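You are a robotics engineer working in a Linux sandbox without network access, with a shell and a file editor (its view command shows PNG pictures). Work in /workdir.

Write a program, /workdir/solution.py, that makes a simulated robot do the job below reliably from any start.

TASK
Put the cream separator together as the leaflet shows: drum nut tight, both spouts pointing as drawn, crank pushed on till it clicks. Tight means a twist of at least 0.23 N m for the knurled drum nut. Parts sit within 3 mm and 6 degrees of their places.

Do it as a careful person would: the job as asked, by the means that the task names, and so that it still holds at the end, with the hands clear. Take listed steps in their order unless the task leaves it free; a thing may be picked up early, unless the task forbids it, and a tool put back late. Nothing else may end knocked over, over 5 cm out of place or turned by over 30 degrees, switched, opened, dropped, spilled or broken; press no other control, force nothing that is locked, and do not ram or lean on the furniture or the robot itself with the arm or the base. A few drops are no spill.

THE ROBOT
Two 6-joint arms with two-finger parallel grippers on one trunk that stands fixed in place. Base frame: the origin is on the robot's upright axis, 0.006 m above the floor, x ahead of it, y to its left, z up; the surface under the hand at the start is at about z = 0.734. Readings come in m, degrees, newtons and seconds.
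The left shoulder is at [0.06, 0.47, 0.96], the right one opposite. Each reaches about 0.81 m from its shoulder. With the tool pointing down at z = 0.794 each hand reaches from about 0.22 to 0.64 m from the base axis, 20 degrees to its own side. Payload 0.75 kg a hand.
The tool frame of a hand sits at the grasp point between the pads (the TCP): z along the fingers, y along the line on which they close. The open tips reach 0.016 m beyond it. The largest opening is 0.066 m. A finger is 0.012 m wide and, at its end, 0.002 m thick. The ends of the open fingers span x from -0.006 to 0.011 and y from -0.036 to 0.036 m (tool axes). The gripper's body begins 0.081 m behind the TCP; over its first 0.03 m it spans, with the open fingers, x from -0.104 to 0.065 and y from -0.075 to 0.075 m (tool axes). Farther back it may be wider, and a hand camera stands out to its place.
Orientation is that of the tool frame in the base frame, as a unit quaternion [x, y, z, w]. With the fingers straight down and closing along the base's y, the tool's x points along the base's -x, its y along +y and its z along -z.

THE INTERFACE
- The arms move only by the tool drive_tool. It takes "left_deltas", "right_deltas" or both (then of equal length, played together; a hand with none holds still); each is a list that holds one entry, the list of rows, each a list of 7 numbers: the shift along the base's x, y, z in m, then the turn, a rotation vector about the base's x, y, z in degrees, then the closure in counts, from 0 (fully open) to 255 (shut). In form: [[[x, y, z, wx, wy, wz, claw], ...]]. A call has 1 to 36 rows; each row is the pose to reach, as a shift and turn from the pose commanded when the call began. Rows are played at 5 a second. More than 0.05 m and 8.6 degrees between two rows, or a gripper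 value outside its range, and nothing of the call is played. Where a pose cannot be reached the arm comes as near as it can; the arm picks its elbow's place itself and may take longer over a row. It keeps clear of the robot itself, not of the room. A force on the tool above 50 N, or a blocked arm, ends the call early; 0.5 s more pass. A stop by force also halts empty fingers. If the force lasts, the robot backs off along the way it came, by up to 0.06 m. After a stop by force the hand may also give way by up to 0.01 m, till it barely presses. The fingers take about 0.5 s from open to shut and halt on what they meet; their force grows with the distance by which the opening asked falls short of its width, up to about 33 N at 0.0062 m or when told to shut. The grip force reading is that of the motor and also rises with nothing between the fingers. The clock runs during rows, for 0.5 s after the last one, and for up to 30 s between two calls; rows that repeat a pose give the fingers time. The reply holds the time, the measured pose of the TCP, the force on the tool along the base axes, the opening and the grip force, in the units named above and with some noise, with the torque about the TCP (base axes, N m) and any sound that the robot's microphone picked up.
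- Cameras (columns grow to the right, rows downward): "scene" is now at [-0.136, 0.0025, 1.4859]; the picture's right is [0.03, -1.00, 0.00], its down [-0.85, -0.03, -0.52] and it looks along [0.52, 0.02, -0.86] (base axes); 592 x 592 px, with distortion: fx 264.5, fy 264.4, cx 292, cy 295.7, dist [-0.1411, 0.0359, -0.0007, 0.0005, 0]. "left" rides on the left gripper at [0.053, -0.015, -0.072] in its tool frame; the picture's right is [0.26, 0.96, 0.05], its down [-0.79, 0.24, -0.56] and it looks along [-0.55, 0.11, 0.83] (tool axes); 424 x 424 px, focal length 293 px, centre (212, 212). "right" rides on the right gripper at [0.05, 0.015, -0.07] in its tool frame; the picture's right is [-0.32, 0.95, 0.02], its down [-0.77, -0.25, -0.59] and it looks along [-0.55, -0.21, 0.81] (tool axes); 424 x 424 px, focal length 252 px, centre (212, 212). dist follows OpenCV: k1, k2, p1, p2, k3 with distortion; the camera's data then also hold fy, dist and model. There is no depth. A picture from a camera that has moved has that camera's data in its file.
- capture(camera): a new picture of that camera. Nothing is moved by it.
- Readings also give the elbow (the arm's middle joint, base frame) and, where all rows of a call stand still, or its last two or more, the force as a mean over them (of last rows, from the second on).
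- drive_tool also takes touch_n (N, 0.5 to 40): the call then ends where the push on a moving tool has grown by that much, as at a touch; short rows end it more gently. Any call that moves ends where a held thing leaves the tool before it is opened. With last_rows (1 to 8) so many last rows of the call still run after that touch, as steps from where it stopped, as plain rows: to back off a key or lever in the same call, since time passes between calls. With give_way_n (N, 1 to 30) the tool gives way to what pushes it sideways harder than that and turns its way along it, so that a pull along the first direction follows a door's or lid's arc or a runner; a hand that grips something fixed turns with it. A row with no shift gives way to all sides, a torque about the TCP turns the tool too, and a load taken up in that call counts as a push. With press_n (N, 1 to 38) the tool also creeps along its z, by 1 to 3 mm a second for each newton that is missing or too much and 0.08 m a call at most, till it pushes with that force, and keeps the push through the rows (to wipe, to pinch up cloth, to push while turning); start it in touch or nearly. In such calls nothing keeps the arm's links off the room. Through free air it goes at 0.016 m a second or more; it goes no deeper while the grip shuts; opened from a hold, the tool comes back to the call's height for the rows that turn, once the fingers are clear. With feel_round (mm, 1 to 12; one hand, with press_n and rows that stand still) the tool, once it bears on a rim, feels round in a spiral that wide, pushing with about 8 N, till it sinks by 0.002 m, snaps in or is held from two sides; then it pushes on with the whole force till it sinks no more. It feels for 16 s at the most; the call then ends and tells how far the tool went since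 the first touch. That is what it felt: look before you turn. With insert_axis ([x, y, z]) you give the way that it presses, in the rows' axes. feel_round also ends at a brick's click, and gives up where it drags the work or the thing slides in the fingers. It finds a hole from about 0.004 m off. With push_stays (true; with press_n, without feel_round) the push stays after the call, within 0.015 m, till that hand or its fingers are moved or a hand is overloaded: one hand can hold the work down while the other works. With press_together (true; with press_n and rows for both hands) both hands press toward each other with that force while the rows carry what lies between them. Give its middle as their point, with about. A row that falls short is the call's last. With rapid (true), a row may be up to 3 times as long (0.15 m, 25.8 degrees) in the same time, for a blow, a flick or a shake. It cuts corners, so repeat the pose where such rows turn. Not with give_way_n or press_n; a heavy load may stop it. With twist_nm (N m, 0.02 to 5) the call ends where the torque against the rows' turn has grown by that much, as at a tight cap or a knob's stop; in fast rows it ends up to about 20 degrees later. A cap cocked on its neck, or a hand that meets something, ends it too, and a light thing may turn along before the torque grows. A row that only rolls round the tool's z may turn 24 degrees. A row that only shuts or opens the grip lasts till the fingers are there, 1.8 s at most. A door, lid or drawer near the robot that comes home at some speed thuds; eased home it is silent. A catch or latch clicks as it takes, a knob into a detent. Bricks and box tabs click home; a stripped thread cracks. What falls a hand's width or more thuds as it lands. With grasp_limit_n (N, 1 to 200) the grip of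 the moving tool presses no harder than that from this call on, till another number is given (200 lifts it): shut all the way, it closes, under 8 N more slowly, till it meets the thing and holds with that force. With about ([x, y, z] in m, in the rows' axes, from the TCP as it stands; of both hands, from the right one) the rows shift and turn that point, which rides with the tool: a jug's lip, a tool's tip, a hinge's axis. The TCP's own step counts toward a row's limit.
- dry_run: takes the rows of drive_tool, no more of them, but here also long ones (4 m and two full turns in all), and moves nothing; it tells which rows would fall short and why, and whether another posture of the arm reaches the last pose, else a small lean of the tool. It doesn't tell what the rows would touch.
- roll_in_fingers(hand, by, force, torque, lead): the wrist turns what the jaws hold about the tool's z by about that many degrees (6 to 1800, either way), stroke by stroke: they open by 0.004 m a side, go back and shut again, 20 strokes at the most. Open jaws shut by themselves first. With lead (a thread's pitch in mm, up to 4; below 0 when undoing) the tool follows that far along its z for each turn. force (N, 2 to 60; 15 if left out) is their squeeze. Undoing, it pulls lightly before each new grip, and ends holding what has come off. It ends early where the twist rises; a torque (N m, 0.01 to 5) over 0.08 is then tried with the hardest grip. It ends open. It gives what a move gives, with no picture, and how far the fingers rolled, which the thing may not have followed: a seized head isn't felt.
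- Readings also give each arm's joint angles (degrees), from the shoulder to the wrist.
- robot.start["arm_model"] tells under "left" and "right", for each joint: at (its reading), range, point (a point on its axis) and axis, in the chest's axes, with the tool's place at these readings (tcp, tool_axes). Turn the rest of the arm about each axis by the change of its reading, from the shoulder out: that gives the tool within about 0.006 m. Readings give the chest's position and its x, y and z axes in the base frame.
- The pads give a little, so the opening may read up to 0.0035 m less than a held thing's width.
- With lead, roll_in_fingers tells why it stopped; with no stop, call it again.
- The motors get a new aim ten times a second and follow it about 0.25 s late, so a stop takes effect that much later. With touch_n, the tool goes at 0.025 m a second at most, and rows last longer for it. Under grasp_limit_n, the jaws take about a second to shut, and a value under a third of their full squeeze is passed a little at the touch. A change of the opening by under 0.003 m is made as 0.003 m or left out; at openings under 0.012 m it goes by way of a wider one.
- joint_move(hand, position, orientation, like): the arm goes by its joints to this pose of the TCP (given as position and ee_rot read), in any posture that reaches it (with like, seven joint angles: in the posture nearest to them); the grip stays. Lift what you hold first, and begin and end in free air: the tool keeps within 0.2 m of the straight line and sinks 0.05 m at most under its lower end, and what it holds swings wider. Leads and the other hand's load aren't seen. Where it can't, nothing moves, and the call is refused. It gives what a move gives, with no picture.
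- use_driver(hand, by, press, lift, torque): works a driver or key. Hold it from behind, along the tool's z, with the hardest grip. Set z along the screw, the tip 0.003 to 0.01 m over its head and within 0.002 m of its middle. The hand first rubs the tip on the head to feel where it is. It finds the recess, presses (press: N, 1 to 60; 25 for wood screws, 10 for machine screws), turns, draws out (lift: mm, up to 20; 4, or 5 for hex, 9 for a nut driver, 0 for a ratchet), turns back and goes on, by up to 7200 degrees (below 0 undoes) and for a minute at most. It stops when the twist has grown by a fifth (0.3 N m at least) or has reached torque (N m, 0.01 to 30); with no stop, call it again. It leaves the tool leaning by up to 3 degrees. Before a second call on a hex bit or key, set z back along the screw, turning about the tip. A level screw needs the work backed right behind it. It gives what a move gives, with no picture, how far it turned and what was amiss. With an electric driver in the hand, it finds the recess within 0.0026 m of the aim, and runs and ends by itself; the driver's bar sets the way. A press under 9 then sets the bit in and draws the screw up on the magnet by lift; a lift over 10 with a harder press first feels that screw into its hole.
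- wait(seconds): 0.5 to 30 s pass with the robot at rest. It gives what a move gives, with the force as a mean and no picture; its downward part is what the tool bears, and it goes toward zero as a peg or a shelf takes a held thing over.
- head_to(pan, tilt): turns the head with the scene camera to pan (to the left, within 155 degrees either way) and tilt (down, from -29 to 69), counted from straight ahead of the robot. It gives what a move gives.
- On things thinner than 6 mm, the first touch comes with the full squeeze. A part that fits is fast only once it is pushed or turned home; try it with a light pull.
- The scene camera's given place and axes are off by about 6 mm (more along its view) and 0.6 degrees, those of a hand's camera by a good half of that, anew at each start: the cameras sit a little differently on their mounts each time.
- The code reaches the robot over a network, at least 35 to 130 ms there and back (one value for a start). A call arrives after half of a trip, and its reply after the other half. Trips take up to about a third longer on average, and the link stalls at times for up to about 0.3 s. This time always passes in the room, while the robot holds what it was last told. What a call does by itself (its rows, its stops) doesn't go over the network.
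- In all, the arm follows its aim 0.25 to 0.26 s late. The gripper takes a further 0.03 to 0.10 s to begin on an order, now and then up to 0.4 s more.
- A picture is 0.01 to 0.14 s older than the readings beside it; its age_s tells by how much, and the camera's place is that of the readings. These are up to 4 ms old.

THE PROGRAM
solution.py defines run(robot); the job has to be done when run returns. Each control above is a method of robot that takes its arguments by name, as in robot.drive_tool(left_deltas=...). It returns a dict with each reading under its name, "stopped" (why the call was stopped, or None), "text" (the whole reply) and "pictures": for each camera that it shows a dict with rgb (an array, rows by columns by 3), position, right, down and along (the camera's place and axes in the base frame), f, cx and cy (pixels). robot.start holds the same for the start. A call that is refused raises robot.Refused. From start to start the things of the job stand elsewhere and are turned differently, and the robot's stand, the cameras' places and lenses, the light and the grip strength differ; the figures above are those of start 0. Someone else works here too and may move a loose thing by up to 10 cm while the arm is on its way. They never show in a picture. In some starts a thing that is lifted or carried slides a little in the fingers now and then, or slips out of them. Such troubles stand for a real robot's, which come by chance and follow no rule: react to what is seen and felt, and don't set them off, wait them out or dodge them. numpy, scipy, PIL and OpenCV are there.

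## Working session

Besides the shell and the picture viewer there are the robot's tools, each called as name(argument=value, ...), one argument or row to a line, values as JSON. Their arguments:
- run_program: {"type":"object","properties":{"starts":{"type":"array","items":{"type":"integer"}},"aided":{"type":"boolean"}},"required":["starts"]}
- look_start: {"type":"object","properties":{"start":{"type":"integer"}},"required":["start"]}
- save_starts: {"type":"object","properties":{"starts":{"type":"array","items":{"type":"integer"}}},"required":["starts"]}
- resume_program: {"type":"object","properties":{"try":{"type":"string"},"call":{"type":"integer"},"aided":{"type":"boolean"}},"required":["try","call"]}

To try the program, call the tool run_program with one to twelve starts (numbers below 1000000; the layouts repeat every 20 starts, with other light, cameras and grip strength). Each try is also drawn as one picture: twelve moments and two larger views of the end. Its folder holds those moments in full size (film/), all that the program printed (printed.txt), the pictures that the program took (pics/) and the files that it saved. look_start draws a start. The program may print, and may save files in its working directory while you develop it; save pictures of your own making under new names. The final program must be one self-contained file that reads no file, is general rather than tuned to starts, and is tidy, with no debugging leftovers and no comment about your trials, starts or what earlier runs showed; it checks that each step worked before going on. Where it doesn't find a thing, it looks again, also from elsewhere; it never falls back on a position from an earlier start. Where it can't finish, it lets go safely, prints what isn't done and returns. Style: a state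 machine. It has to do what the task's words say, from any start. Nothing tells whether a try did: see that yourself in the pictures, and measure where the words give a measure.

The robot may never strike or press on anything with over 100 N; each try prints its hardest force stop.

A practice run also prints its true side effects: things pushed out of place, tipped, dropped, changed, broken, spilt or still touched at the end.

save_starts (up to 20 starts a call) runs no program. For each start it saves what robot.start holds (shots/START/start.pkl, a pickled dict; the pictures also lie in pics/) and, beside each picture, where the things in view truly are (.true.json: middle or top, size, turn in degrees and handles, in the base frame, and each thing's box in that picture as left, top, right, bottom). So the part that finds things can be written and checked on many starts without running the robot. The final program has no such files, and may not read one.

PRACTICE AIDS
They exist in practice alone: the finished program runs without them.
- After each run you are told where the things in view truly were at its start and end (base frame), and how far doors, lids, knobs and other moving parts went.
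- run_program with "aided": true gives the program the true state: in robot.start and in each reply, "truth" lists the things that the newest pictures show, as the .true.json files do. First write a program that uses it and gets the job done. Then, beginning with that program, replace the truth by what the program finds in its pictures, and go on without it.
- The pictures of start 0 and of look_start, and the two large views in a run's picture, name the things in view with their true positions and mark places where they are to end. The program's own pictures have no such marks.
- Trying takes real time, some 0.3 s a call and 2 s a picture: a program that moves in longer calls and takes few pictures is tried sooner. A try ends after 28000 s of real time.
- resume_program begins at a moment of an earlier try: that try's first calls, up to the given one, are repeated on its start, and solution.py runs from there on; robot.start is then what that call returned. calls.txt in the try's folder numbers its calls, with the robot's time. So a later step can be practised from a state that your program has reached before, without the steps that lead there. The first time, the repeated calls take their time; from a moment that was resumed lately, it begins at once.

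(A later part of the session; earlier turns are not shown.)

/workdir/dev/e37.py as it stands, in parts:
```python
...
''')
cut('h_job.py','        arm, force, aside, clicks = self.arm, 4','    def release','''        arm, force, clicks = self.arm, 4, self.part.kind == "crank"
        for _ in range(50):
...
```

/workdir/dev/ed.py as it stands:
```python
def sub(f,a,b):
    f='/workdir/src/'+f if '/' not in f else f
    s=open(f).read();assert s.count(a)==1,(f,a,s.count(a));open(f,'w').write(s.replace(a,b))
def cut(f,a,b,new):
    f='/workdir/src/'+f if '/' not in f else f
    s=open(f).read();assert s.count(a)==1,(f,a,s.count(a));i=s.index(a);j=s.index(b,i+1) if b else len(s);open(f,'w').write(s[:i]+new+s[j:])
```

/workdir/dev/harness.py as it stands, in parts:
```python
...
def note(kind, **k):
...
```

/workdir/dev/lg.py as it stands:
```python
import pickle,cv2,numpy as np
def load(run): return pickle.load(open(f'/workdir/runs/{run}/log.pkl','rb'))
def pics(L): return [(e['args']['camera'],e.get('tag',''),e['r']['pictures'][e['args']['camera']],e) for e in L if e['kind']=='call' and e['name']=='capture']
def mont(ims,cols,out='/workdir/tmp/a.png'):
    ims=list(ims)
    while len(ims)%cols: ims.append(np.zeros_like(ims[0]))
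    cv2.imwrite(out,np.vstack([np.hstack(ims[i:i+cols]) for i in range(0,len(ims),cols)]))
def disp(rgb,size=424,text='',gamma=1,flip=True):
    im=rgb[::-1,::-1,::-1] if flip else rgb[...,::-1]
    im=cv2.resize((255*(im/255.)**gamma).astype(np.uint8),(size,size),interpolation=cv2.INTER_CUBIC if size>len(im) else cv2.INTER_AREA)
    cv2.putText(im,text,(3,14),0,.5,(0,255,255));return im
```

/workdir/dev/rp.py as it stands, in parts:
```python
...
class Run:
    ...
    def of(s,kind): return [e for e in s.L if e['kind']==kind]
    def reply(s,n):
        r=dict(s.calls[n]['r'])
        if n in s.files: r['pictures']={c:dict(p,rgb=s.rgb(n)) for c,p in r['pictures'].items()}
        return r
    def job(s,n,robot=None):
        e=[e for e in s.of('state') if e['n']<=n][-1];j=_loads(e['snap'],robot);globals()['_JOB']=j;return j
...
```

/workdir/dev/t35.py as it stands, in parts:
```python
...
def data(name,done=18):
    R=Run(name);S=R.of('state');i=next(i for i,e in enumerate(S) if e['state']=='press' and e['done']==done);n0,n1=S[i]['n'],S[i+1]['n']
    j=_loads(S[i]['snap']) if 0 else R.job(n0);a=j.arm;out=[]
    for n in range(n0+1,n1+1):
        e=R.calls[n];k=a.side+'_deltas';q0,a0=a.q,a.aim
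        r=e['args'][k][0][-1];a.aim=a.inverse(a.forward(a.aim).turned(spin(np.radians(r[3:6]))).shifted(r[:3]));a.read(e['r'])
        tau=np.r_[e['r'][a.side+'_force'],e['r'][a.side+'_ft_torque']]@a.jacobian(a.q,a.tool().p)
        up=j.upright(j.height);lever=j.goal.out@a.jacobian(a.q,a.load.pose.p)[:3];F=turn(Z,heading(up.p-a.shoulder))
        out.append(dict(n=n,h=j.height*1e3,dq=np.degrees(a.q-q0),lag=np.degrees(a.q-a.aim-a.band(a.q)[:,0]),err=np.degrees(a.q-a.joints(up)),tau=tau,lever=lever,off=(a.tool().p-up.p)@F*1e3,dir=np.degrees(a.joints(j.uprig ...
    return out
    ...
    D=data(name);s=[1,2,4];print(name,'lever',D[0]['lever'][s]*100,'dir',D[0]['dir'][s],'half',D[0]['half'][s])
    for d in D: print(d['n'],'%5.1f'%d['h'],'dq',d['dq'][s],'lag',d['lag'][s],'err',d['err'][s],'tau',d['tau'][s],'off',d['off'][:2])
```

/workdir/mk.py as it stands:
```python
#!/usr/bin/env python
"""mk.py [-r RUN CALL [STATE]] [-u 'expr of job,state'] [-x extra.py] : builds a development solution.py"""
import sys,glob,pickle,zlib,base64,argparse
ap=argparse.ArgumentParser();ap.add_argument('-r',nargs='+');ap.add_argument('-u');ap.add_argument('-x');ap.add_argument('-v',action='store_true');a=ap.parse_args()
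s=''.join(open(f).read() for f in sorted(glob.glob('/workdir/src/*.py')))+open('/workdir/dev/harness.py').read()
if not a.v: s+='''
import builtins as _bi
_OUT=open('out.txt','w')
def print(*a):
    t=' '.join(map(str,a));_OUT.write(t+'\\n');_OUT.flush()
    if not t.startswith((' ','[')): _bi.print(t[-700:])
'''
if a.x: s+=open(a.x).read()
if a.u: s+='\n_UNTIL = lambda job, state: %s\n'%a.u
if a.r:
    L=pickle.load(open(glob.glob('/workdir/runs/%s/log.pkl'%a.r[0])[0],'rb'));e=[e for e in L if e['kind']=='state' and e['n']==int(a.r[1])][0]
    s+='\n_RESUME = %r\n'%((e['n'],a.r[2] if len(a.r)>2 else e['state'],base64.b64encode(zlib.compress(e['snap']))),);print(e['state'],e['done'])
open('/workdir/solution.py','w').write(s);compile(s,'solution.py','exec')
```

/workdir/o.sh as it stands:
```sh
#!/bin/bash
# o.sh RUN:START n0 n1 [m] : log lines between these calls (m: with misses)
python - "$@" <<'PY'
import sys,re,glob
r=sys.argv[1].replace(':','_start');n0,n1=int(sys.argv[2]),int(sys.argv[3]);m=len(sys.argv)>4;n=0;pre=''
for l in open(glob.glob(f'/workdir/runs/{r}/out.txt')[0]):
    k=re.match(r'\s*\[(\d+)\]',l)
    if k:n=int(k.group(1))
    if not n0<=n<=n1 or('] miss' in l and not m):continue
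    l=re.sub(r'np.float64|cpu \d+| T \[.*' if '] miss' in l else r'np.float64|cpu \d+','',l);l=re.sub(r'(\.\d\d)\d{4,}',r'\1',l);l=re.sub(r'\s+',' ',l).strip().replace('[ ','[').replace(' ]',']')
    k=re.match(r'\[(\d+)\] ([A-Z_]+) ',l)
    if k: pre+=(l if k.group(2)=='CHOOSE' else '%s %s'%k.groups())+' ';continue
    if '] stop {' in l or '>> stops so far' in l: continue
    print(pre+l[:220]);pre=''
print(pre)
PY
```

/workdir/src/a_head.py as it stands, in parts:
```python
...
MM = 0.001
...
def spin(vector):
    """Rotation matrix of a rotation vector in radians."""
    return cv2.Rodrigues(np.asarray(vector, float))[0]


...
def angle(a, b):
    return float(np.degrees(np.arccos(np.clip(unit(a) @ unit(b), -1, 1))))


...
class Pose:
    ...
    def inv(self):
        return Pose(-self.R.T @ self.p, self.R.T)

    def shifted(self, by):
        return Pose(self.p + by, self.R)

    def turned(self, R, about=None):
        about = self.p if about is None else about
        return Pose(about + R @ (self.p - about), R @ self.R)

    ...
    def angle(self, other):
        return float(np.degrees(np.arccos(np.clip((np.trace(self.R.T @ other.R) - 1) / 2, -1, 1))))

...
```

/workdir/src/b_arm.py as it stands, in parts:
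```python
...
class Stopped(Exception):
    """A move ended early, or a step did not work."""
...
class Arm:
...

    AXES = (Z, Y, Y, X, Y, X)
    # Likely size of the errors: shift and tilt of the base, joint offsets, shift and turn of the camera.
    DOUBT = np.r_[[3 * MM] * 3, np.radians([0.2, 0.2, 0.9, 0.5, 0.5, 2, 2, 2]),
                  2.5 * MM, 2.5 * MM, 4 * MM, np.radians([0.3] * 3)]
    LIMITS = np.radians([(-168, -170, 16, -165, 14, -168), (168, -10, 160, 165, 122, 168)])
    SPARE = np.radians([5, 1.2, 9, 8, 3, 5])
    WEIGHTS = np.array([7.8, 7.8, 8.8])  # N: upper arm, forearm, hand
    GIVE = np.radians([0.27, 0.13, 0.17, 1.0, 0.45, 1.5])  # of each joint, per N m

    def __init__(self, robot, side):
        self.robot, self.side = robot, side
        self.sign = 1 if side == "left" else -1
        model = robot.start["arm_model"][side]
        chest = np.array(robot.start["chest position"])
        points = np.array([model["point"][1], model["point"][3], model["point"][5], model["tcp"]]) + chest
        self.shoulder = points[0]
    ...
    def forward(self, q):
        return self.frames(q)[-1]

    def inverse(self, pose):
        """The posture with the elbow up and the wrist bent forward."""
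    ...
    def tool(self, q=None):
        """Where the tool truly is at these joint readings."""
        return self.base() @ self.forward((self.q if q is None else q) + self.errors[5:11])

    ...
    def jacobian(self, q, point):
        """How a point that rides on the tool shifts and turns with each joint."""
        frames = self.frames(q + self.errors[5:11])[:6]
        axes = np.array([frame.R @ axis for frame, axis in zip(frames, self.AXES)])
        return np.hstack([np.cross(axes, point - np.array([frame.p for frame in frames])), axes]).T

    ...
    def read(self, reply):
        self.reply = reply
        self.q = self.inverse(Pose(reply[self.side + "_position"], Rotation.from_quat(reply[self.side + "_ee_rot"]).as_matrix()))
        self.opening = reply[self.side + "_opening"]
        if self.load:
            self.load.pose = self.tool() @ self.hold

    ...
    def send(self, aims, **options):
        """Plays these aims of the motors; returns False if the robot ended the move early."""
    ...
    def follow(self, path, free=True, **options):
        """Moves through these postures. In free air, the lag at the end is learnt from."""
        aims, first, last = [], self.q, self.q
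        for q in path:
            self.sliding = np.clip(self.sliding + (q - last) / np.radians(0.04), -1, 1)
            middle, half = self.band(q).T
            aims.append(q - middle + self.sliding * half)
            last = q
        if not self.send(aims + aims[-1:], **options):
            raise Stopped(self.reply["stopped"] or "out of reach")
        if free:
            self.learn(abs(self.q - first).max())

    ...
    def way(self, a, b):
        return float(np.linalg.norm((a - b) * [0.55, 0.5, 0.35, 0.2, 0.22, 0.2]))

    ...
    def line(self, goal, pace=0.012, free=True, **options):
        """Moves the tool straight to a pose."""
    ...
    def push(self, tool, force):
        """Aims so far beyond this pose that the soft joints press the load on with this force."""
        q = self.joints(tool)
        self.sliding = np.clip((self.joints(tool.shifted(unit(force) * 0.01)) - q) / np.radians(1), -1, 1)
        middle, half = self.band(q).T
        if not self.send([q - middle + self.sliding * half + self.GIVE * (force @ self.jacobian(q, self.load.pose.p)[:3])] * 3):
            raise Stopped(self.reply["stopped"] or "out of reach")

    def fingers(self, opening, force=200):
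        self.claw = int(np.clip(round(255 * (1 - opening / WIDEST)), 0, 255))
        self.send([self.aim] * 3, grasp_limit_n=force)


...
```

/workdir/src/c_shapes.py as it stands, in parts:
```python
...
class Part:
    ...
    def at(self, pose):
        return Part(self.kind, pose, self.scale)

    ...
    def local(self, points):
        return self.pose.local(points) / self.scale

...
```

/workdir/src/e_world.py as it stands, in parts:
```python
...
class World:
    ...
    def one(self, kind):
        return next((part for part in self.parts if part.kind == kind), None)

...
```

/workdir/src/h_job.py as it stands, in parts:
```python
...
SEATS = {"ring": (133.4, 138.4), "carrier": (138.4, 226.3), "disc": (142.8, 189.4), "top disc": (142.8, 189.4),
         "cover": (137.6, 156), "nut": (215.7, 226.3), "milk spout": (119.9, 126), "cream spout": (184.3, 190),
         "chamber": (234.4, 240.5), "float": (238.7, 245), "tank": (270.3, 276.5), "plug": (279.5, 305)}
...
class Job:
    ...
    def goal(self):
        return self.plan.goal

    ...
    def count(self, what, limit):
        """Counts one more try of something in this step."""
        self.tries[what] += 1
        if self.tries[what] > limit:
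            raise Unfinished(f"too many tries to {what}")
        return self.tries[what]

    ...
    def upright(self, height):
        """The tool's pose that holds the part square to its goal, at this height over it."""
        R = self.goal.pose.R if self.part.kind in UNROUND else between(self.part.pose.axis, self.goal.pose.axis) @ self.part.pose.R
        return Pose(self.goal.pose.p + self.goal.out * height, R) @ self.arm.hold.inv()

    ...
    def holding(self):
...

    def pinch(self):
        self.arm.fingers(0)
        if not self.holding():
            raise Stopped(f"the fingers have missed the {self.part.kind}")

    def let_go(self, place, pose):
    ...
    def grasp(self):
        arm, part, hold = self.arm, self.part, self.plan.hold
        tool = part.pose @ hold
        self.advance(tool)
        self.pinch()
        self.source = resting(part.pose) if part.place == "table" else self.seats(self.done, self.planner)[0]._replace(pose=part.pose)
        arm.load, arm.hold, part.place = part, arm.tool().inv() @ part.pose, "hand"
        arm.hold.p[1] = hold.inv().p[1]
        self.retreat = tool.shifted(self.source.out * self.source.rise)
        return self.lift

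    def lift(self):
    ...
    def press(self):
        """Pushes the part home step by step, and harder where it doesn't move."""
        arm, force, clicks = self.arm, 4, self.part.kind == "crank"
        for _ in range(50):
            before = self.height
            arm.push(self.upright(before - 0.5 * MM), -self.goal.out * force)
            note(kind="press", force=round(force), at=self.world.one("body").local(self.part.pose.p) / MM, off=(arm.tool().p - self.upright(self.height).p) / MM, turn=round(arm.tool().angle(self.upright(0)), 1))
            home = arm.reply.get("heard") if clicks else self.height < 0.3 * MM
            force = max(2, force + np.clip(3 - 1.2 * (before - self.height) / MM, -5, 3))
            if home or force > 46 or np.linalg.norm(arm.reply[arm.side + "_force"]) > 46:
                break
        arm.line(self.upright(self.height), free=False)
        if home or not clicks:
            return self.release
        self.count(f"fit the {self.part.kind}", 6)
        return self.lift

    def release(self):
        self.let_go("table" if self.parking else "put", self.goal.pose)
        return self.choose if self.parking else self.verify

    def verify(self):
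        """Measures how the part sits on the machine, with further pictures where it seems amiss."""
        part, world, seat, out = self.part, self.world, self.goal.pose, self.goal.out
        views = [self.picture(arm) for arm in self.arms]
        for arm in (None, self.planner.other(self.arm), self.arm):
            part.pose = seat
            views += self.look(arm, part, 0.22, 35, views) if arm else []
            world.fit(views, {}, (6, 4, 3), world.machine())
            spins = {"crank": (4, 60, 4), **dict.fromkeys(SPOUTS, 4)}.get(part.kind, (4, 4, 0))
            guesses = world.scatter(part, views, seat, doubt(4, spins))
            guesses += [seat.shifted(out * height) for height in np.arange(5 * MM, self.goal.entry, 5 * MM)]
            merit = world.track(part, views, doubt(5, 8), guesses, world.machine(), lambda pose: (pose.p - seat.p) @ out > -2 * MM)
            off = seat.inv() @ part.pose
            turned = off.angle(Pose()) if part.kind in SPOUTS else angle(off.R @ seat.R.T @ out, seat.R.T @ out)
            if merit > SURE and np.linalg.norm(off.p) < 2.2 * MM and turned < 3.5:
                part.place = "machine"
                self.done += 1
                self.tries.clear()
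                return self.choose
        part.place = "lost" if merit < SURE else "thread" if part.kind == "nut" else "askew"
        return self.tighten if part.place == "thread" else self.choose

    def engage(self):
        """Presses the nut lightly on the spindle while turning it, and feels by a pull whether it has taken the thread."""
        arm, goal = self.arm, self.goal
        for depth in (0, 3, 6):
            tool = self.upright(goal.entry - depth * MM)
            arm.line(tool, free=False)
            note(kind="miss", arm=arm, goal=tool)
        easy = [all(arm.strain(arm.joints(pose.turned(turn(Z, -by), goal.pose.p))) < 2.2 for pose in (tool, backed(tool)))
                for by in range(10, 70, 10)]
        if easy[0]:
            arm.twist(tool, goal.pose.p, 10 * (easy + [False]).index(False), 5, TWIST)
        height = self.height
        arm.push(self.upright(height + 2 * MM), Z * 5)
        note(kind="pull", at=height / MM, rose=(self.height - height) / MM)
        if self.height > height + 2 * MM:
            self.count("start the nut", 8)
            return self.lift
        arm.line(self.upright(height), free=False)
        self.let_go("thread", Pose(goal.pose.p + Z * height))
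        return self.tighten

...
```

```bash
cd /workdir/dev; cat > e38.py <<'E'
from ed import *
cut('h_job.py','        """Pushes the part home step by step','    def release','''        """Pushes the part home step by step, harder where it doesn't move, and steers the hand to keep it straight."""
        arm, force, aside, clicks = self.arm, 4, np.zeros(3), self.part.kind == "crank"
        for _ in range(60):
            before = self.height
            arm.push(self.upright(before - 0.5 * MM).shifted(aside), -self.goal.out * force)
            note(kind="press", force=round(force), at=self.world.one("body").local(self.part.pose.p) / MM, off=(arm.tool().p - self.upright(self.height).p) / MM, turn=round(arm.tool().angle(self.upright(0)), 1))
            home = arm.reply.get("heard") if clicks else self.height < 0.3 * MM
            aside += 0.6 * (self.upright(self.height).p - arm.tool().p)
            force = max(2, force + np.clip(3 - 1.2 * (before - self.height) / MM, -5, 3))
            if home or force > 55 or np.linalg.norm(arm.reply[arm.side + "_force"]) > 46:
                break
        arm.line(self.upright(self.height), free=False)
        if home or self.plugged():
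            return self.release
        self.count(f"fit the {self.part.kind}", 6)
        return self.lift

''')
sub('h_job.py','''    def pinch(self):''','''    def plugged(self):
        """Whether the part is the plug and sticks in the tank, which would be lifted with it."""
        tip = self.world.one("body").local(self.part.pose.p) / MM
        return self.part.kind == "plug" and np.hypot(*tip[:2]) < 12 and SEATS["tank"][0] < tip[2] < SEATS["plug"][1] - 5

    def pinch(self):''')
sub('h_job.py','''        self.retreat = tool.shifted(self.source.out * self.source.rise)
        return self.lift
''','''        self.retreat = tool.shifted(self.source.out * self.source.rise)
        return self.press if self.plugged() else self.lift
''')
sub('h_job.py','''            if not self.holding():
                self.let_go("lost", part.pose)
''','''            if self.plugged():
                self.let_go("put", part.pose)
            elif not self.holding():
                self.let_go("lost", part.pose)
''')
sub('h_job.py','np.linalg.norm(off.p) < 2.2 * MM and turned','np.linalg.norm(part.middle - part.at(seat).middle) < 2.2 * MM and turned')
E
python e38.py; cd ..; ./mk.py -r 029_start215 900 -u 'state=="choose"'
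```

```text
lower 18
```

resume_program(
  try="029_start215",
  call=900,
)

```text
start 215: the program ran to its end; ended at 1656 s after 36 calls; force stops 0; side effects: none; picture: runs/033_start215/film.png
truly, at the start (base frame, m): rubber sealing ring middle [0.387, -0.33, 0.761], turned 110.0 degrees; disc carrier middle [0.277, -0.195, 0.779], turned -161.0 degrees; cone disc middle [0.357, 0.466, 0.779], turned 176.0 degrees; cone disc middle [0.361, 0.383, 0.779], turned 51.0 degrees; cone disc middle [0.364, 0.3, 0.779], turned 163.0 degrees; cone disc middle [0.367, 0.217, 0.779], turned -176.0 degrees; cone disc middle [0.44, 0.47, 0.779], turned 91.0 degrees; cone disc middle [0.444, 0.387, 0.779], turned -137.0 degrees; cone disc middle [0.447, 0.303, 0.779], turned 160.0 degrees; cone disc middle [0.45, 0.22, 0.779], turned -104.0 degrees; brass top disc middle [0.403, 0.11, 0.761], turned 97.0 degrees; drum cover middle [0.6, 0.013, 0.784], turned -100.0 degrees; white milk spout middle [0.675, -0.165, 0.781], turned -140.0 degrees; yellow cream spout middle [0.587, 0.204, 0.774], turned -143.0 degrees; float chamber middle [0.605, 0.518, 0.767], turned 77.0 degrees; red float middle [0.548, 0.422, 0.759], turned -122.0 degrees
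truly, at the end (base frame, m): white milk spout middle [0.495, 0.097, 0.893], turned 177.0 degrees; yellow cream spout middle [0.453, 0.06, 0.947], turned -94.0 degrees; float chamber middle [0.493, 0.058, 0.988], turned -11.0 degrees; milk tank middle [0.492, 0.059, 1.046], turned -141.0 degrees; white tap plug middle [0.492, 0.058, 1.061], turned 42.0 degrees; crank handle middle [0.433, -0.172, 0.759], turned 150.0 degrees; plug holder middle [0.405, -0.031, 0.765], turned -106.0 degrees
wall 111 cpu 1 calls 936
```

```bash
cd /workdir; ./o.sh 033:215 900 990 | sed "s/array//g; s/'//g" | cut -c1-150 | tail -7; cd dev; python t35.py 033:215; cd ..; grep -n "missed the nut" runs/029_start211/out.txt; grep -B22 -A12 "missed the nut" runs/029_start211/out.txt | cut -c1-130
```

```text
[925] press {force: 47, at: ([-2.4, 1.7, 291.1]), off: ([0.4, -0.5, 0.2]), turn: 1.9}
[926] press {force: 48, at: ([-2.3, 1.7, 285.6]), off: ([0.5, -0.6, 0.2]), turn: 2.0}
[927] press {force: 44, at: ([-2.6, 1.4, 283.2]), off: ([0.8, -0.5, 0.2]), turn: 2.1}
[928] press {force: 45, at: ([-2.2, 1.7, 278.8]), off: ([0.7, -0.7, 0.2]), turn: 2.1}
929 RELEASE 934 VERIFY track plug [935, 936] merit 69 68 68 68 68 36 31 30 21 moved [-1.2 0.6 -0.8] [0.8 0.4 0.] on body [-1.3 0.5 278.6]
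[936] CHOOSE 19 crank wall 111 calls 936

033:215 lever [-59.9 -45.5 -15.7] dir [-0.2  2.2 -2.0] half [ 0.9  0.6  0.1]
908  17.1 dq [-0.0  0.2  0.3] lag [-0.2 -0.5 -0.1] err [-0.1 -0.1  0.5] tau [-1.0 -3.2 -2.2] off [-1.1  0.8]
909  16.9 dq [-0.0  0.1 -0.1] lag [-0.4 -0.8  0.2] err [-0.1 -0.1  0.4] tau [-3.7 -6.0 -3.2] off [-1.0  0.8]
910  17.0 dq [-0.0  0.1 -0.3] lag [-0.7 -0.7 -0.3] err [-0.1  0.1  0.1] tau [-2.1 -1.6 -0.8] off [-0.7  0.8]
911  17.0 dq [-0.0  0.0 -0.0] lag [-1.1 -0.7 -0.6] err [-0.1  0.1  0.1] tau [-3.0 -2.5 -1.2] off [-0.8  0.9]
912  16.9 dq [ 0.1 -0.2  0.3] lag [-1.4 -1.0 -0.5] err [-0.1 -0.1  0.4] tau [-4.2 -3.1 -1.4] off [-1.0  0.8]
913  16.9 dq [-0.1  0.1  0.1] lag [-1.8 -0.9 -0.7] err [-0.1 -0.0  0.5] tau [-4.3 -2.9 -1.2] off [-1.6  0.9]
914  16.9 dq [-0.0  0.1 -0.1] lag [-2.3 -0.8 -1.1] err [-0.1  0.1  0.4] tau [-7.9 -8.3 -3.8] off [-1.5  0.6]
915  16.9 dq [ 0.0 -0.2  0.6] lag [-2.7 -0.9 -0.8] err [-0.1 -0.2  1.0] tau [-5.4 -3.0 -0.9] off [-2.4  0.4]
916  16.9 dq [-0.0  0.0 -0.0] lag [-3.2 -0.7 -1.1] err [-0.1 -0.2  1.0] tau [-8.5 -6.6 -2.5] off [-2.4  0.4]
917  16.8 dq [ 0.1 -0.1  0.1] lag [-3.7 -0.5 -1.4] err [-0.1 -0.3  1.1] tau [-9.1 -5.7 -1.7] off [-2.3  0.4]
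918  16.8 dq [ 0.4 -0.7  0.8] lag [-3.9 -1.0 -0.9] err [ 0.3 -1.0  1.9] tau [-8.6 -3.4 -0.1] off [-1.8  0.4]
919  16.6 dq [-0.0  0.0 -0.0] lag [-4.4 -0.8 -1.2] err [ 0.3 -1.0  1.9] tau [-10.6  -4.9  -0.3] off [-1.8  0.3]
920  16.6 dq [ 0.1 -0.2  0.2] lag [-4.7 -0.9 -1.3] err [ 0.4 -1.2  2.1] tau [-10.6  -4.1   0.2] off [-1.5  0.3]
921  16.5 dq [ 0.1 -0.3  0.3] lag [-5.0 -1.1 -1.2] err [ 0.5 -1.5  2.5] tau [-12.2  -6.1  -0.7] off [-1.4  0.3]
922  15.8 dq [ 0.3 -0.4  0.4] lag [-5.1 -1.5 -1.0] err [ 0.8 -2.1  3.0] tau [-12.3  -4.9   0.1] off [-0.7  0.6]
923  15.7 dq [-0.0  0.1 -0.3] lag [-5.4 -1.5 -1.3] err [ 0.8 -2.0  2.7] tau [-17.3 -12.7  -3.8] off [-0.4  0.5]
924  12.7 dq [ 0.5 -0.4  0.4] lag [-5.2 -2.0 -1.2] err [ 1.3 -3.0  3.7] tau [-15.7 -10.1  -2.8] off [ 0.8 -0.0]
925  10.9 dq [-0.1  0.5 -0.5] lag [-5.1 -2.3 -0.9] err [ 1.3 -2.9  3.5] tau [-16.9 -13.4  -4.7] off [ 0.6 -0.1]
926   5.7 dq [-0.0  1.0 -0.9] lag [-5.1 -1.9 -1.5] err [ 1.3 -3.0  3.7] tau [-18.2 -15.6  -5.9] off [ 0.8 -0.1]
927   3.5 dq [ 0.0  0.3 -0.3] lag [-4.7 -2.7 -0.5] err [ 1.3 -3.1  3.8] tau [-18.3 -15.4  -5.7] off [ 0.9  0.2]
928  -0.7 dq [ 0.0  0.8 -0.7] lag [-4.6 -2.6 -0.7] err [ 1.4 -3.1  3.8] tau [-18.2 -15.5  -5.7] off [ 1.0 -0.0]
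929  -0.9 dq [-1.2  2.6 -2.9] lag [ 1.1 -1.1  1.0] err [ 0.2 -0.5  0.9] tau [ 0.2 -3.2 -2.3] off [-0.6 -0.9]
500:tighten: the fingers have missed the nut
   [571] stroke {'degrees': 140, 'stopped': False, 'left': np.float64(2.9889752725289487), 'T': 0.09}
   [574] miss [ 1.  -0.6  0.4] 0.4deg open 43.6 F [ 1.1 -0.5  3.1] T [0.13, 0.29, 0.22]
   [576] stroke {'degrees': 140, 'stopped': False, 'left': np.float64(2.4056419391955686), 'T': 0.27}
   [579] miss [ 0.1 -0.3  0. ] 0.1deg open 43.6 F [-22.3   5.4  -4.4] T [-0.28, -0.05, -0.25]
   [582] stroke {'degrees': 140, 'stopped': False, 'left': np.float64(1.8223086058621885), 'T': 0.25}
   [585] miss [-0.3  0.2 -0.5] 0.1deg open 43.7 F [-19.6   3.3  -4. ] T [-0.08, 0.04, 0.03]
   [588] stroke {'degrees': 140, 'stopped': False, 'left': np.float64(1.2389752725288083), 'T': 0.21}
   [591] miss [1.2 0.2 0.9] 0.2deg open 44.5 F [ 9.  -2.   5.6] T [0.17, 0.29, 0.24]
   [594] stroke {'degrees': 140, 'stopped': False, 'left': np.float64(0.6556419391954282), 'T': 0.63}
   [597] miss [ 0.4 -0.3 -0.8] 0.2deg open 44.5 F [-16.8   3.7  -2. ] T [0.13, 0.27, 0.23]
   [599] stop {'text': '', 'stopped': 'stopped in row 9 (left hand): the torque grew by the amount asked; the commanded pose is no
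   [599] stroke {'degrees': 140, 'stopped': True, 'left': np.float64(0.07230860586204813), 'T': -0.4}
[602] TIGHTEN 12 nut  cpu 118
   [606] miss [-0.8 -0.8 -4.7] 1.0deg open 43.6 F [11.5 -2.4  6.9] T [0.25, 0.29, 0.09]
   [607] miss [-0.   0.4  2.5] 0.7deg open 43.6 F [11.2 -3.1  6.8] T [0.3, 0.15, 0.26]
   [608] miss [-0.   0.5  2.6] 0.7deg open 43.6 F [ 4.1 -0.7  5. ] T [0.11, 0.28, 0.12]
   [609] miss [0.8 1.2 2.1] 0.9deg open 43.6 F [ 5.7 -0.2  5.3] T [0.19, 0.32, 0.11]
   [610] miss [ 0.6 -1.3 -0.9] 0.8deg open 43.6 F [-10.1   1.6  -1.6] T [-0.15, -0.3, -0.1]
   [611] miss [-0.2  0.1  2.2] 0.6deg open 43.6 F [ 6. -2.  6.] T [0.17, 0.33, 0.12]
   [612] miss [-0.9  0.1 -4.3] 0.7deg open 43.6 F [11.  -2.5  5.1] T [0.18, 0.27, 0.12]
   [613] miss [-1.2  0.  -0.7] 0.9deg open 43.6 F [-16.9   2.3  -4. ] T [-0.07, 0.13, 0.0]
   [614] miss [ 0.8 -0.1 -0.2] 0.7deg open 43.6 F [ 9.7 -1.4  5. ] T [0.15, 0.31, 0.11]
tighten: the fingers have missed the nut
[615] RECOVER 12 nut  cpu 119
[618] TIGHTEN 12 nut  cpu 119
   [621] miss [ 0.2 -1.7  7.5] 1.1deg open 43.6 F [11.4 -2.4  6.1] T [0.18, 0.31, 0.12]
   [622] miss [ 0.2  0.2 -1.8] 0.3deg open 43.6 F [-4.2  0.7  0.6] T [-0.11, 0.02, -0.02]
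   [623] miss [-0.6  0.4 -1. ] 0.4deg open 43.6 F [ 8.7 -2.   5.6] T [0.14, 0.28, 0.07]
   [624] miss [0.4 0.3 0.1] 0.1deg open 43.6 F [ 8.3 -1.7  6.8] T [0.33, 0.18, 0.14]
   [625] miss [-0.6 -0.3 -0.6] 0.1deg open 43.6 F [ 9.1 -2.5  5.9] T [0.3, 0.18, 0.16]
   [627] stop {'text': '', 'stopped': 'stopped in row 10 (left hand): the torque grew by the amount asked; the commanded pose is n
   [627] stroke {'degrees': 130, 'stopped': True, 'left': np.float64(0.07230860586204813), 'T': -0.37}
[630] VERIFY 12 nut  cpu 120
   track nut [631, 632] merit 72 70 73 71 73 73 18 17 moved [-0.9 -0.3  1. ] [-1.4  1.1 -0. ] on body [ -1.   -0.3 216.8]
[632] CHOOSE 13 milk spout  cpu 120
```

resume_program(
  try="029_start215",
  call=900,
  aided=true,
)

```text
start 215: the program ran to its end; ended at 1657 s after 37 calls; force stops 0; side effects: none; picture: runs/034_start215/film.png
truly, at the start (base frame, m): rubber sealing ring middle [0.387, -0.33, 0.761], turned 110.0 degrees; disc carrier middle [0.277, -0.195, 0.779], turned -161.0 degrees; cone disc middle [0.357, 0.466, 0.779], turned 176.0 degrees; cone disc middle [0.361, 0.383, 0.779], turned 51.0 degrees; cone disc middle [0.364, 0.3, 0.779], turned 163.0 degrees; cone disc middle [0.367, 0.217, 0.779], turned -176.0 degrees; cone disc middle [0.44, 0.47, 0.779], turned 91.0 degrees; cone disc middle [0.444, 0.387, 0.779], turned -137.0 degrees; cone disc middle [0.447, 0.303, 0.779], turned 160.0 degrees; cone disc middle [0.45, 0.22, 0.779], turned -104.0 degrees; brass top disc middle [0.403, 0.11, 0.761], turned 97.0 degrees; drum cover middle [0.6, 0.013, 0.784], turned -100.0 degrees; white milk spout middle [0.675, -0.165, 0.781], turned -140.0 degrees; yellow cream spout middle [0.587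, 0.204, 0.774], turned -143.0 degrees; float chamber middle [0.605, 0.518, 0.767], turned 77.0 degrees; red float middle [0.548, 0.422, 0.759], turned -122.0 degrees
truly, at the end (base frame, m): white milk spout middle [0.495, 0.097, 0.893], turned 177.0 degrees; yellow cream spout middle [0.452, 0.06, 0.947], turned -94.0 degrees; float chamber middle [0.493, 0.058, 0.988], turned -11.0 degrees; milk tank middle [0.492, 0.058, 1.046], turned -141.0 degrees; white tap plug middle [0.492, 0.057, 1.061], turned 44.0 degrees; crank handle middle [0.433, -0.172, 0.759], turned 150.0 degrees; plug holder middle [0.405, -0.031, 0.765], turned -106.0 degrees
wall 123 cpu 1 calls 937
```

```bash
cd /workdir/dev; cat > t37.py <<'E'
"""true offsets per call: t37.py RUN:START name.."""
from rp import *
R=Run(sys.argv[1]);first={}
for n in sorted(R.calls):
    T=R.calls[n]['r'].get('truth') or [];o=[]
    for t in T:
        for k in sys.argv[2:]:
            if k in t['name'] and 'holder' not in t['name']:
                c=np.array(t['centre'])*1e3
                if k not in first: first[k]=c;print(k,t)
                o.append('%s %s'%(k,c-first[k] if k!='plug' else c-first[sys.argv[2]]))
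    print(n,R.calls[n]['name'][:5],*o)
E
python t37.py 034:215 tank chamber plug | cut -c1-330
```

```text
chamber {'name': 'float chamber', 'centre': [0.494, 0.057, 0.988], 'size': [0.117, 0.117, 0.04], 'yaw': -11.0, 'tilt': 0, 'foot_top_z': [0.968, 1.008]}
tank {'name': 'milk tank', 'centre': [0.495, 0.057, 1.046], 'size': [0.189, 0.186, 0.087], 'yaw': -141.0, 'tilt': 0, 'foot_top_z': [1.002, 1.089]}
plug {'name': 'white tap plug', 'centre': [0.494, 0.055, 1.11], 'size': [0.023, 0.023, 0.102], 'yaw': 40.0, 'tilt': 0, 'foot_top_z': [1.059, 1.161]}
901 drive chamber [0. 0. 0.] tank [0. 0. 0.] plug [-1. -2. 64.]
902 drive chamber [0. 0. 0.] tank [0. 0. 0.] plug [-1.  0. 57.]
903 drive chamber [0. 0. 0.] tank [0. 0. 0.] plug [-1.  0. 51.]
904 drive chamber [0. 0. 0.] tank [0. 0. 0.] plug [-2.  0. 44.]
905 drive chamber [0. 0. 0.] tank [0. 0. 0.] plug [-2.  0. 43.]
906 drive chamber [0. 0. 0.] tank [0. 0. 0.] plug [-1.  0. 40.]
907 drive chamber [0. 0. 0.] tank [0. 0. 0.] plug [-1.  1. 35.]
908 drive chamber [0. 0. 0.] tank [-1.  1.  0.] plug [-1.  1. 33.]
909 drive chamber [0. 0. 0.] tank [-1.  1.  0.] plug [-1.  1. 33.]
910 drive chamber [0. 0. 0.] tank [-1.  1.  0.] plug [-1.  1. 33.]
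911 drive chamber [0. 0. 0.] tank [-1.  1.  0.] plug [-2.  1. 33.]
912 drive chamber [-1.  1.  0.] tank [-2.  2.  0.] plug [-2.  2. 33.]
913 drive chamber [-1.  1.  0.] tank [-3.  2.  0.] plug [-3.  2. 33.]
914 drive chamber [-1.  1.  0.] tank [-3.  2.  0.] plug [-3.  2. 33.]
915 drive chamber [-1.  1.  0.] tank [-3.  2.  0.] plug [-3.  2. 33.]
916 drive chamber [-1.  1.  0.] tank [-3.  2.  0.] plug [-3.  2. 33.]
917 drive chamber [-1.  1.  0.] tank [-3.  2.  0.] plug [-3.  2. 33.]
918 drive chamber [-1.  1.  0.] tank [-3.  2.  0.] plug [-3.  2. 33.]
919 drive chamber [-1.  1.  0.] tank [-3.  2.  0.] plug [-3.  2. 33.]
920 drive chamber [-1.  1.  0.] tank [-3.  2.  0.] plug [-3.  2. 33.]
921 drive chamber [-1.  1.  0.] tank [-3.  2.  0.] plug [-3.  2. 33.]
922 drive chamber [-1.  1.  0.] tank [-3.  2.  0.] plug [-3.  2. 32.]
923 drive chamber [-1.  1.  0.] tank [-3.  2.  0.] plug [-3.  1. 30.]
924 drive chamber [-1.  1.  0.] tank [-3.  2.  0.] plug [-2.  1. 28.]
925 drive chamber [-1.  1.  0.] tank [-3.  2.  0.] plug [-2.  0. 27.]
926 drive chamber [-1.  1.  0.] tank [-3.  2.  0.] plug [-2.  1. 25.]
927 drive chamber [-1.  1.  0.] tank [-3.  2.  0.] plug [-2.  1. 21.]
928 drive chamber [-1.  1.  0.] tank [-3.  2.  0.] plug [-2.  1. 17.]
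929 drive chamber [-1.  1.  0.] tank [-3.  2.  0.] plug [-2.  0. 15.]
930 drive chamber [-1.  1.  0.] tank [-3.  1.  0.] plug [-3.  1. 15.]
931 drive chamber [-1.  1.  0.] tank [-3.  1.  0.] plug [-3.  0. 15.]
932 wait chamber [-1.  1.  0.] tank [-3.  1.  0.] plug [-3.  0. 15.]
933 drive chamber [-1.  1.  0.] tank [-3.  1.  0.] plug [-3.  0. 15.]
934 drive chamber [-1.  1.  0.] tank [-3.  1.  0.] plug [-3.  0. 15.]
935 drive chamber [-1.  1.  0.] tank [-3.  1.  0.] plug [-3.  0. 15.]
936 captu chamber [-1.  1.  0.] tank [-3.  1.  0.] plug [-3.  0. 15.]
937 captu chamber [-1.  1.  0.] tank [-3.  1.  0.] plug [-3.  0. 15.]
```

```bash
cd /workdir/dev; cat > t38.py <<'E'
"""stiffness from the force readings"""
from rp import *
np.set_printoptions(precision=2)
def rows(name):
    R=Run(name);S=R.of('state')
    for e0,e1 in zip(S,S[1:]):
        if e0['state']!='press': continue
        j=R.job(e0['n']);a=j.arm;A=[];F=[]
        for n in range(e0['n']+1,e1['n']+1):
            e=R.calls[n]
            if e['r']['stopped']: break
            r=e['args'][a.side+'_deltas'][0][-1];a.aim=a.inverse(a.forward(a.aim).turned(spin(np.radians(r[3:6]))).shifted(r[:3]));a.read(e['r'])
            A.append(np.linalg.inv(a.jacobian(a.q,a.tool().p).T)*np.degrees(a.q-a.aim));F.append(np.r_[e['r'].get(a.side+'_mean force',e['r'][a.side+'_force']),e['r'][a.side+'_ft_torque']])
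        if len(A)>2: yield e0['done'],np.diff(A,axis=0),np.diff(F,axis=0),np.array(A)-np.mean(A,0),np.array(F)-np.mean(F,0)
D=[d for n in ['029:%d'%s for s in(211,213,216,219,207,210,215,212,214,204)]+['031:215','032:215','033:215'] for d in rows(n)]
for done in (18,19):
  for i in (1,3):
    A=np.concatenate([d[i] for d in D if d[0]==done]);F=np.concatenate([d[i+1] for d in D if d[0]==done])
    for sl in (slice(0,3),slice(3,6)):
        a,f=A[:,sl].reshape(-1,6),F[:,sl].ravel();K=np.linalg.lstsq(a,f,rcond=None)[0];print(done,i,sl,'K',K,'give',1/K,'rms',(f-a@K).std().round(2),f.std().round(2))
E
python t38.py; python - <<'E'
import sys;sys.path.insert(0,'/workdir/dev')
from rp import *
R=Run('033:215');print(R.calls[925]['r']['text'][:700])
E
```

```text
18 1 slice(0, 3, None) K [ 2.93  1.84  2.71 -2.07 -2.12  0.13] give [ 0.34  0.54  0.37 -0.48 -0.47  7.93] rms 5.65 10.29
18 1 slice(3, 6, None) K [ 0.25  0.01  0.16 -0.05  0.2  -0.01] give [  3.99  68.75   6.36 -21.23   5.08 -74.82] rms 0.26 0.31
18 3 slice(0, 3, None) K [ 1.79  1.87  2.5  -1.96 -1.84  0.39] give [ 0.56  0.53  0.4  -0.51 -0.54  2.59] rms 4.12 8.39
18 3 slice(3, 6, None) K [ 0.17 -0.09  0.08  0.    0.3  -0.02] give [  5.74 -10.78  13.14 386.68   3.36 -43.59] rms 0.18 0.23
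19 1 slice(0, 3, None) K [ 0.9   2.65  2.94 -2.    1.18  0.21] give [ 1.11  0.38  0.34 -0.5   0.85  4.66] rms 4.28 12.71
19 1 slice(3, 6, None) K [0.15 0.28 0.06 0.03 0.25 0.12] give [ 6.52  3.61 16.05 39.06  3.95  8.12] rms 0.24 0.3
19 3 slice(0, 3, None) K [ 1.46  2.19  3.47 -1.96  2.39 -0.3 ] give [ 0.68  0.46  0.29 -0.51  0.42 -3.35] rms 3.54 9.07
19 3 slice(3, 6, None) K [-0.48  0.25  0.11  0.01  0.14  0.08] give [-2.1   3.94  8.82 94.45  7.31 12.1 ] rms 0.17 0.21
time_s: 1640.9
left_position: [0.4894, 0.0609, 1.1179]
left_ee_rot: [0.324, 0.86, -0.132, 0.371]
left_force: [4.2, -0.3, 29.5]
left_mean force: [3.64, -0.1, 30.15]
left_ft_torque: [0.06, 0.04, 0.0]
left_opening: 0.0215
left_grasp_force: 33.4
left_joint angles: [44.7, 18.2, 0.0, 66.1, -4.3, 49.5, 4.8]
left_elbow: [0.1669, 0.364, 1.2261]
right_position: [0.396, -0.0592, 1.1481]
right_ee_rot: [-0.441, 0.816, 0.198, 0.316]
right_force: [-9.4, -11.2, -6.6]
right_mean force: [-8.68, -10.59, -6.09]
right_ft_torque: [-0.26, 0.23, 0.09]
right_opening: 0.066
right_grasp_force: 0.0
right_joint angles: [47.3, 7.5, 0.0, 74.3, 11.0, 55.8, -12.2]
right_elbow: [0.1269, -0.3981, 1.2499]
left joints allow a t
```

```bash
cd /workdir; sed -i 's/GIVE = np.radians(\[0.27, 0.13, 0.17, 1.0, 0.45, 1.5\])/GIVE = np.radians([0.3, 0.28, 0.17, 0.8, 0.33, 1.2])/' src/b_arm.py; cat >> dev/t35.py <<'E'
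E
python - <<'E'
s=open('/workdir/dev/t35.py').read()
s=s.replace("out.append(dict(n=n,","out.append(dict(n=n,tank=[(np.array(t['centre'][:2])*1e3).round().astype(int).tolist() for t in e['r'].get('truth') or [] if 'tank' in t['name']],F=np.array(e['r'][a.side+'_force'])@F,").replace("'tau',d['tau'][s],'off',d['off'][:2])","'F',d['F'][::2].round().astype(int),'off',d['off'][:2],*d['tank'])")
open('/workdir/dev/t35.py','w').write(s)
E
./mk.py -r 029_start215 900 -u 'state=="choose"'
```

```text
lower 18
```

resume_program(
  try="029_start215",
  call=900,
  aided=true,
)

```text
start 215: the program ran to its end; ended at 1653 s after 33 calls; force stops 0; side effects: none; picture: runs/035_start215/film.png
truly, at the start (base frame, m): rubber sealing ring middle [0.387, -0.33, 0.761], turned 110.0 degrees; disc carrier middle [0.277, -0.195, 0.779], turned -161.0 degrees; cone disc middle [0.357, 0.466, 0.779], turned 176.0 degrees; cone disc middle [0.361, 0.383, 0.779], turned 51.0 degrees; cone disc middle [0.364, 0.3, 0.779], turned 163.0 degrees; cone disc middle [0.367, 0.217, 0.779], turned -176.0 degrees; cone disc middle [0.44, 0.47, 0.779], turned 91.0 degrees; cone disc middle [0.444, 0.387, 0.779], turned -137.0 degrees; cone disc middle [0.447, 0.303, 0.779], turned 160.0 degrees; cone disc middle [0.45, 0.22, 0.779], turned -104.0 degrees; brass top disc middle [0.403, 0.11, 0.761], turned 97.0 degrees; drum cover middle [0.6, 0.013, 0.784], turned -100.0 degrees; white milk spout middle [0.675, -0.165, 0.781], turned -140.0 degrees; yellow cream spout middle [0.587, 0.204, 0.774], turned -143.0 degrees; float chamber middle [0.605, 0.518, 0.767], turned 77.0 degrees; red float middle [0.548, 0.422, 0.759], turned -122.0 degrees
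truly, at the end (base frame, m): white milk spout middle [0.495, 0.098, 0.893], turned 177.0 degrees; yellow cream spout middle [0.452, 0.061, 0.947], turned -93.0 degrees; float chamber middle [0.492, 0.06, 0.988], turned -10.0 degrees; milk tank middle [0.492, 0.06, 1.046], turned -140.0 degrees; white tap plug middle [0.492, 0.059, 1.062], turned 44.0 degrees; crank handle middle [0.433, -0.172, 0.759], turned 150.0 degrees; plug holder middle [0.405, -0.031, 0.765], turned -106.0 degrees
wall 75 cpu 1 calls 933
```

```bash
cd /workdir; ./o.sh 035:215 900 990 | sed "s/array//g; s/'//g" | cut -c1-150 | tail -4; cd dev; python t35.py 035:215
```

```text
[925] press {force: 32, at: ([0.9, -0. , 278.2]), off: ([0.7, -0.7, 0.]), turn: 0.4}
926 RELEASE 931 VERIFY track plug [932, 933] merit 69 68 68 68 68 68 35 29 29 19 moved [-1.3 0.6 -0.6] [0.3 0.2 -0.] on body [-1.4 0.6 278.8]
[933] CHOOSE 19 crank wall 75 calls 933

035:215 lever [-60.0 -45.6 -15.8] dir [-0.2  2.2 -2.0] half [ 0.9  0.6  0.1]
908  18.1 dq [-0.0  0.1  0.1] lag [-0.6 -0.6 -0.2] err [-0.1  0.1  0.1] F [ 8  4] off [-0.6 -0.3] [494, 57]
909  16.9 dq [-0.1  0.4 -0.6] lag [-1.0 -0.5 -0.7] err [-0.1  0.3 -0.3] F [ 12  11] off [-0.1 -0.2] [494, 57]
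910  16.8 dq [-0.0  0.0  0.0] lag [-1.3 -0.8 -0.5] err [-0.1  0.3 -0.3] F [ 14  15] off [-0.3 -0.1] [494, 57]
911  16.8 dq [-0.0  0.1 -0.2] lag [-1.8 -0.9 -0.9] err [-0.2  0.4 -0.5] F [ 0  7] off [-0.0  0.1] [494, 57]
912  16.9 dq [ 0.0 -0.1  0.2] lag [-2.3 -1.2 -0.9] err [-0.2  0.3 -0.4] F [-6  6] off [-0.3  0.6] [494, 57]
913  16.8 dq [-0.0  0.0 -0.0] lag [-2.9 -1.3 -1.1] err [-0.2  0.3 -0.4] F [ 11  22] off [-0.3  0.6] [494, 57]
914  16.8 dq [-0.1  0.2 -0.2] lag [-3.5 -1.3 -1.4] err [-0.2  0.5 -0.5] F [ 10  24] off [-0.4  0.4] [494, 57]
915  16.8 dq [ 0.0 -0.1  0.1] lag [-4.0 -1.5 -1.5] err [-0.2  0.4 -0.5] F [  1  20] off [-0.4  0.7] [494, 57]
916  15.9 dq [ 0.0  0.1 -0.1] lag [-4.5 -1.5 -1.8] err [-0.2  0.4 -0.4] F [ 13  31] off [-0.3  0.2] [494, 57]
917  14.4 dq [-0.1  0.3 -0.2] lag [-4.9 -1.5 -2.0] err [-0.2  0.4 -0.3] F [  3  25] off [-0.6  0.3] [494, 57]
918  11.4 dq [-0.0  0.6 -0.5] lag [-5.2 -1.2 -2.3] err [-0.2  0.3 -0.2] F [  8  30] off [-0.7  0.3] [494, 57]
919  11.1 dq [ 0.0  0.0 -0.0] lag [-5.2 -1.6 -1.7] err [-0.2  0.3 -0.2] F [  4  30] off [-0.7  0.3] [494, 57]
920  10.8 dq [ 0.0  0.0  0.0] lag [-5.8 -1.6 -1.9] err [-0.2  0.3 -0.2] F [  3  31] off [-0.8  0.5] [494, 57]
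921   8.1 dq [ 0.3  0.0 -0.1] lag [-6.1 -1.6 -2.1] err [ 0.1 -0.2  0.2] F [-5 28] off [ 0.0  0.5] [494, 57]
922   6.3 dq [ 0.2 -0.1  0.1] lag [-5.8 -2.2 -1.5] err [ 0.3 -0.6  0.7] F [-6 27] off [ 0.5  0.3] [494, 57]
923   2.7 dq [-0.0  0.7 -0.7] lag [-5.9 -2.1 -1.9] err [ 0.3 -0.6  0.6] F [  3  34] off [ 0.6  0.3] [494, 57]
924   0.4 dq [ 0.0  0.3 -0.2] lag [-5.6 -2.5 -1.3] err [ 0.3 -0.7  0.8] F [  3  33] off [ 0.5  0.7] [494, 57]
925  -1.2 dq [ 0.0  0.4 -0.6] lag [-5.6 -2.6 -1.5] err [ 0.3 -0.6  0.5] F [  7  40] off [ 1.0  0.0] [494, 57]
926  -0.2 dq [-0.9  1.4 -0.8] lag [ 0.3  0.2 -0.2] err [-0.6  1.0 -0.5] F [ 16   1] off [-2.5  0.1] [492, 60]
```

```bash
cd /workdir/dev; cat > e39.py <<'E'
from ed import *
cut('b_arm.py','        if not self.send([q - middle + self.sliding * half + self.GIVE','            raise Stopped(self.reply["stopped"] or "out of reach")\n\n    def fingers','''        aim = q - middle + self.sliding * half + self.GIVE * (force @ self.jacobian(q, self.load.pose.p)[:3])
        if not self.send([*np.linspace(self.aim, aim, int(self.way(self.aim, aim) / 0.008) + 3)[1:], aim]):
''')
sub('b_arm.py','    def fingers(self','''    def relax(self):
        self.push(self.tool(), np.zeros(3))

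    def fingers(self''')
sub('h_job.py','        arm.line(self.upright(self.height), free=False)\n','        arm.relax()\n')
sub('h_job.py','        arm.line(self.upright(height), free=False)\n','        arm.relax()\n')
sub('h_job.py','force > 55','force > 46')
sub('h_job.py','arm.push(self.upright(height + 2 * MM), Z * 5)','arm.push(self.upright(height + MM), Z * 4)')
E
python e39.py; cd ..; ./mk.py -r 029_start215 900 -u 'job.tries["place the plug"]>1'; grep -h "pull" runs/029_start*/out.txt | sed 's/np.float64//g' | cut -c1-90
```

```text
lower 18
   [500] pull {'at': (7.5567000600436085), 'rose': (0.10101799981288018)}
   [483] pull {'at': (9.69703723936477), 'rose': (14.236714362194313)}
   [497] pull {'at': (6.252098865256128), 'rose': (0.08782158477904645)}
   [530] pull {'at': (10.751866234360307), 'rose': (0.18448950437710554)}
   [508] pull {'at': (8.82230860586275), 'rose': (-0.03414523443812101)}
   [486] pull {'at': (9.453631672358464), 'rose': (0.1580479409325486)}
   [517] pull {'at': (9.354676899507641), 'rose': (0.22061383683569247)}
   [557] pull {'at': (9.462045527520612), 'rose': (0.1262117512398353)}
   [495] pull {'at': (10.04434802376264), 'rose': (0.05219569185888062)}
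   [505] pull {'at': (10.85263394033753), 'rose': (0.1444710942550831)}
   [504] pull {'at': (8.040083625770022), 'rose': (-0.012301642125733814)}
```

resume_program(
  try="029_start215",
  call=900,
  aided=true,
)

```text
start 215: the program ran to its end; ended at 1719 s after 69 calls; force stops 1, the hardest at 50 N; side effects: none; picture: runs/036_start215/film.png
truly, at the start (base frame, m): rubber sealing ring middle [0.387, -0.33, 0.761], turned 110.0 degrees; disc carrier middle [0.277, -0.195, 0.779], turned -161.0 degrees; cone disc middle [0.357, 0.466, 0.779], turned 176.0 degrees; cone disc middle [0.361, 0.383, 0.779], turned 51.0 degrees; cone disc middle [0.364, 0.3, 0.779], turned 163.0 degrees; cone disc middle [0.367, 0.217, 0.779], turned -176.0 degrees; cone disc middle [0.44, 0.47, 0.779], turned 91.0 degrees; cone disc middle [0.444, 0.387, 0.779], turned -137.0 degrees; cone disc middle [0.447, 0.303, 0.779], turned 160.0 degrees; cone disc middle [0.45, 0.22, 0.779], turned -104.0 degrees; brass top disc middle [0.403, 0.11, 0.761], turned 97.0 degrees; drum cover middle [0.6, 0.013, 0.784], turned -100.0 degrees; white milk spout middle [0.675, -0.165, 0.781], turned -140.0 degrees; yellow cream spout middle [0.587, 0.204, 0.774], turned -143.0 degrees; float chamber middle [0.605, 0.518, 0.767], turned 77.0 degrees; red float middle [0.548, 0.422, 0.759], turned -122.0 degrees
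truly, at the end (base frame, m): white milk spout middle [0.495, 0.097, 0.893], turned 177.0 degrees; yellow cream spout middle [0.453, 0.06, 0.947], turned -94.0 degrees; float chamber middle [0.494, 0.057, 0.988], turned -11.0 degrees; milk tank middle [0.494, 0.058, 1.046], turned -141.0 degrees; white tap plug middle [0.494, 0.057, 1.061], turned 41.0 degrees; crank handle middle [0.469, -0.05, 0.805], turned 177.0 degrees; drying board middle [0.404, 0.343, 0.77], turned -88.0 degrees; ring rest middle [0.384, -0.328, 0.753], turned -83.0 degrees
press: stopped in row 2 (left hand): the force on the tool passed its limit at 50 N (the readings are from after the stop); the commanded pose is now the measured one
The separator is put together.
wall 164 cpu 4 calls 969
```

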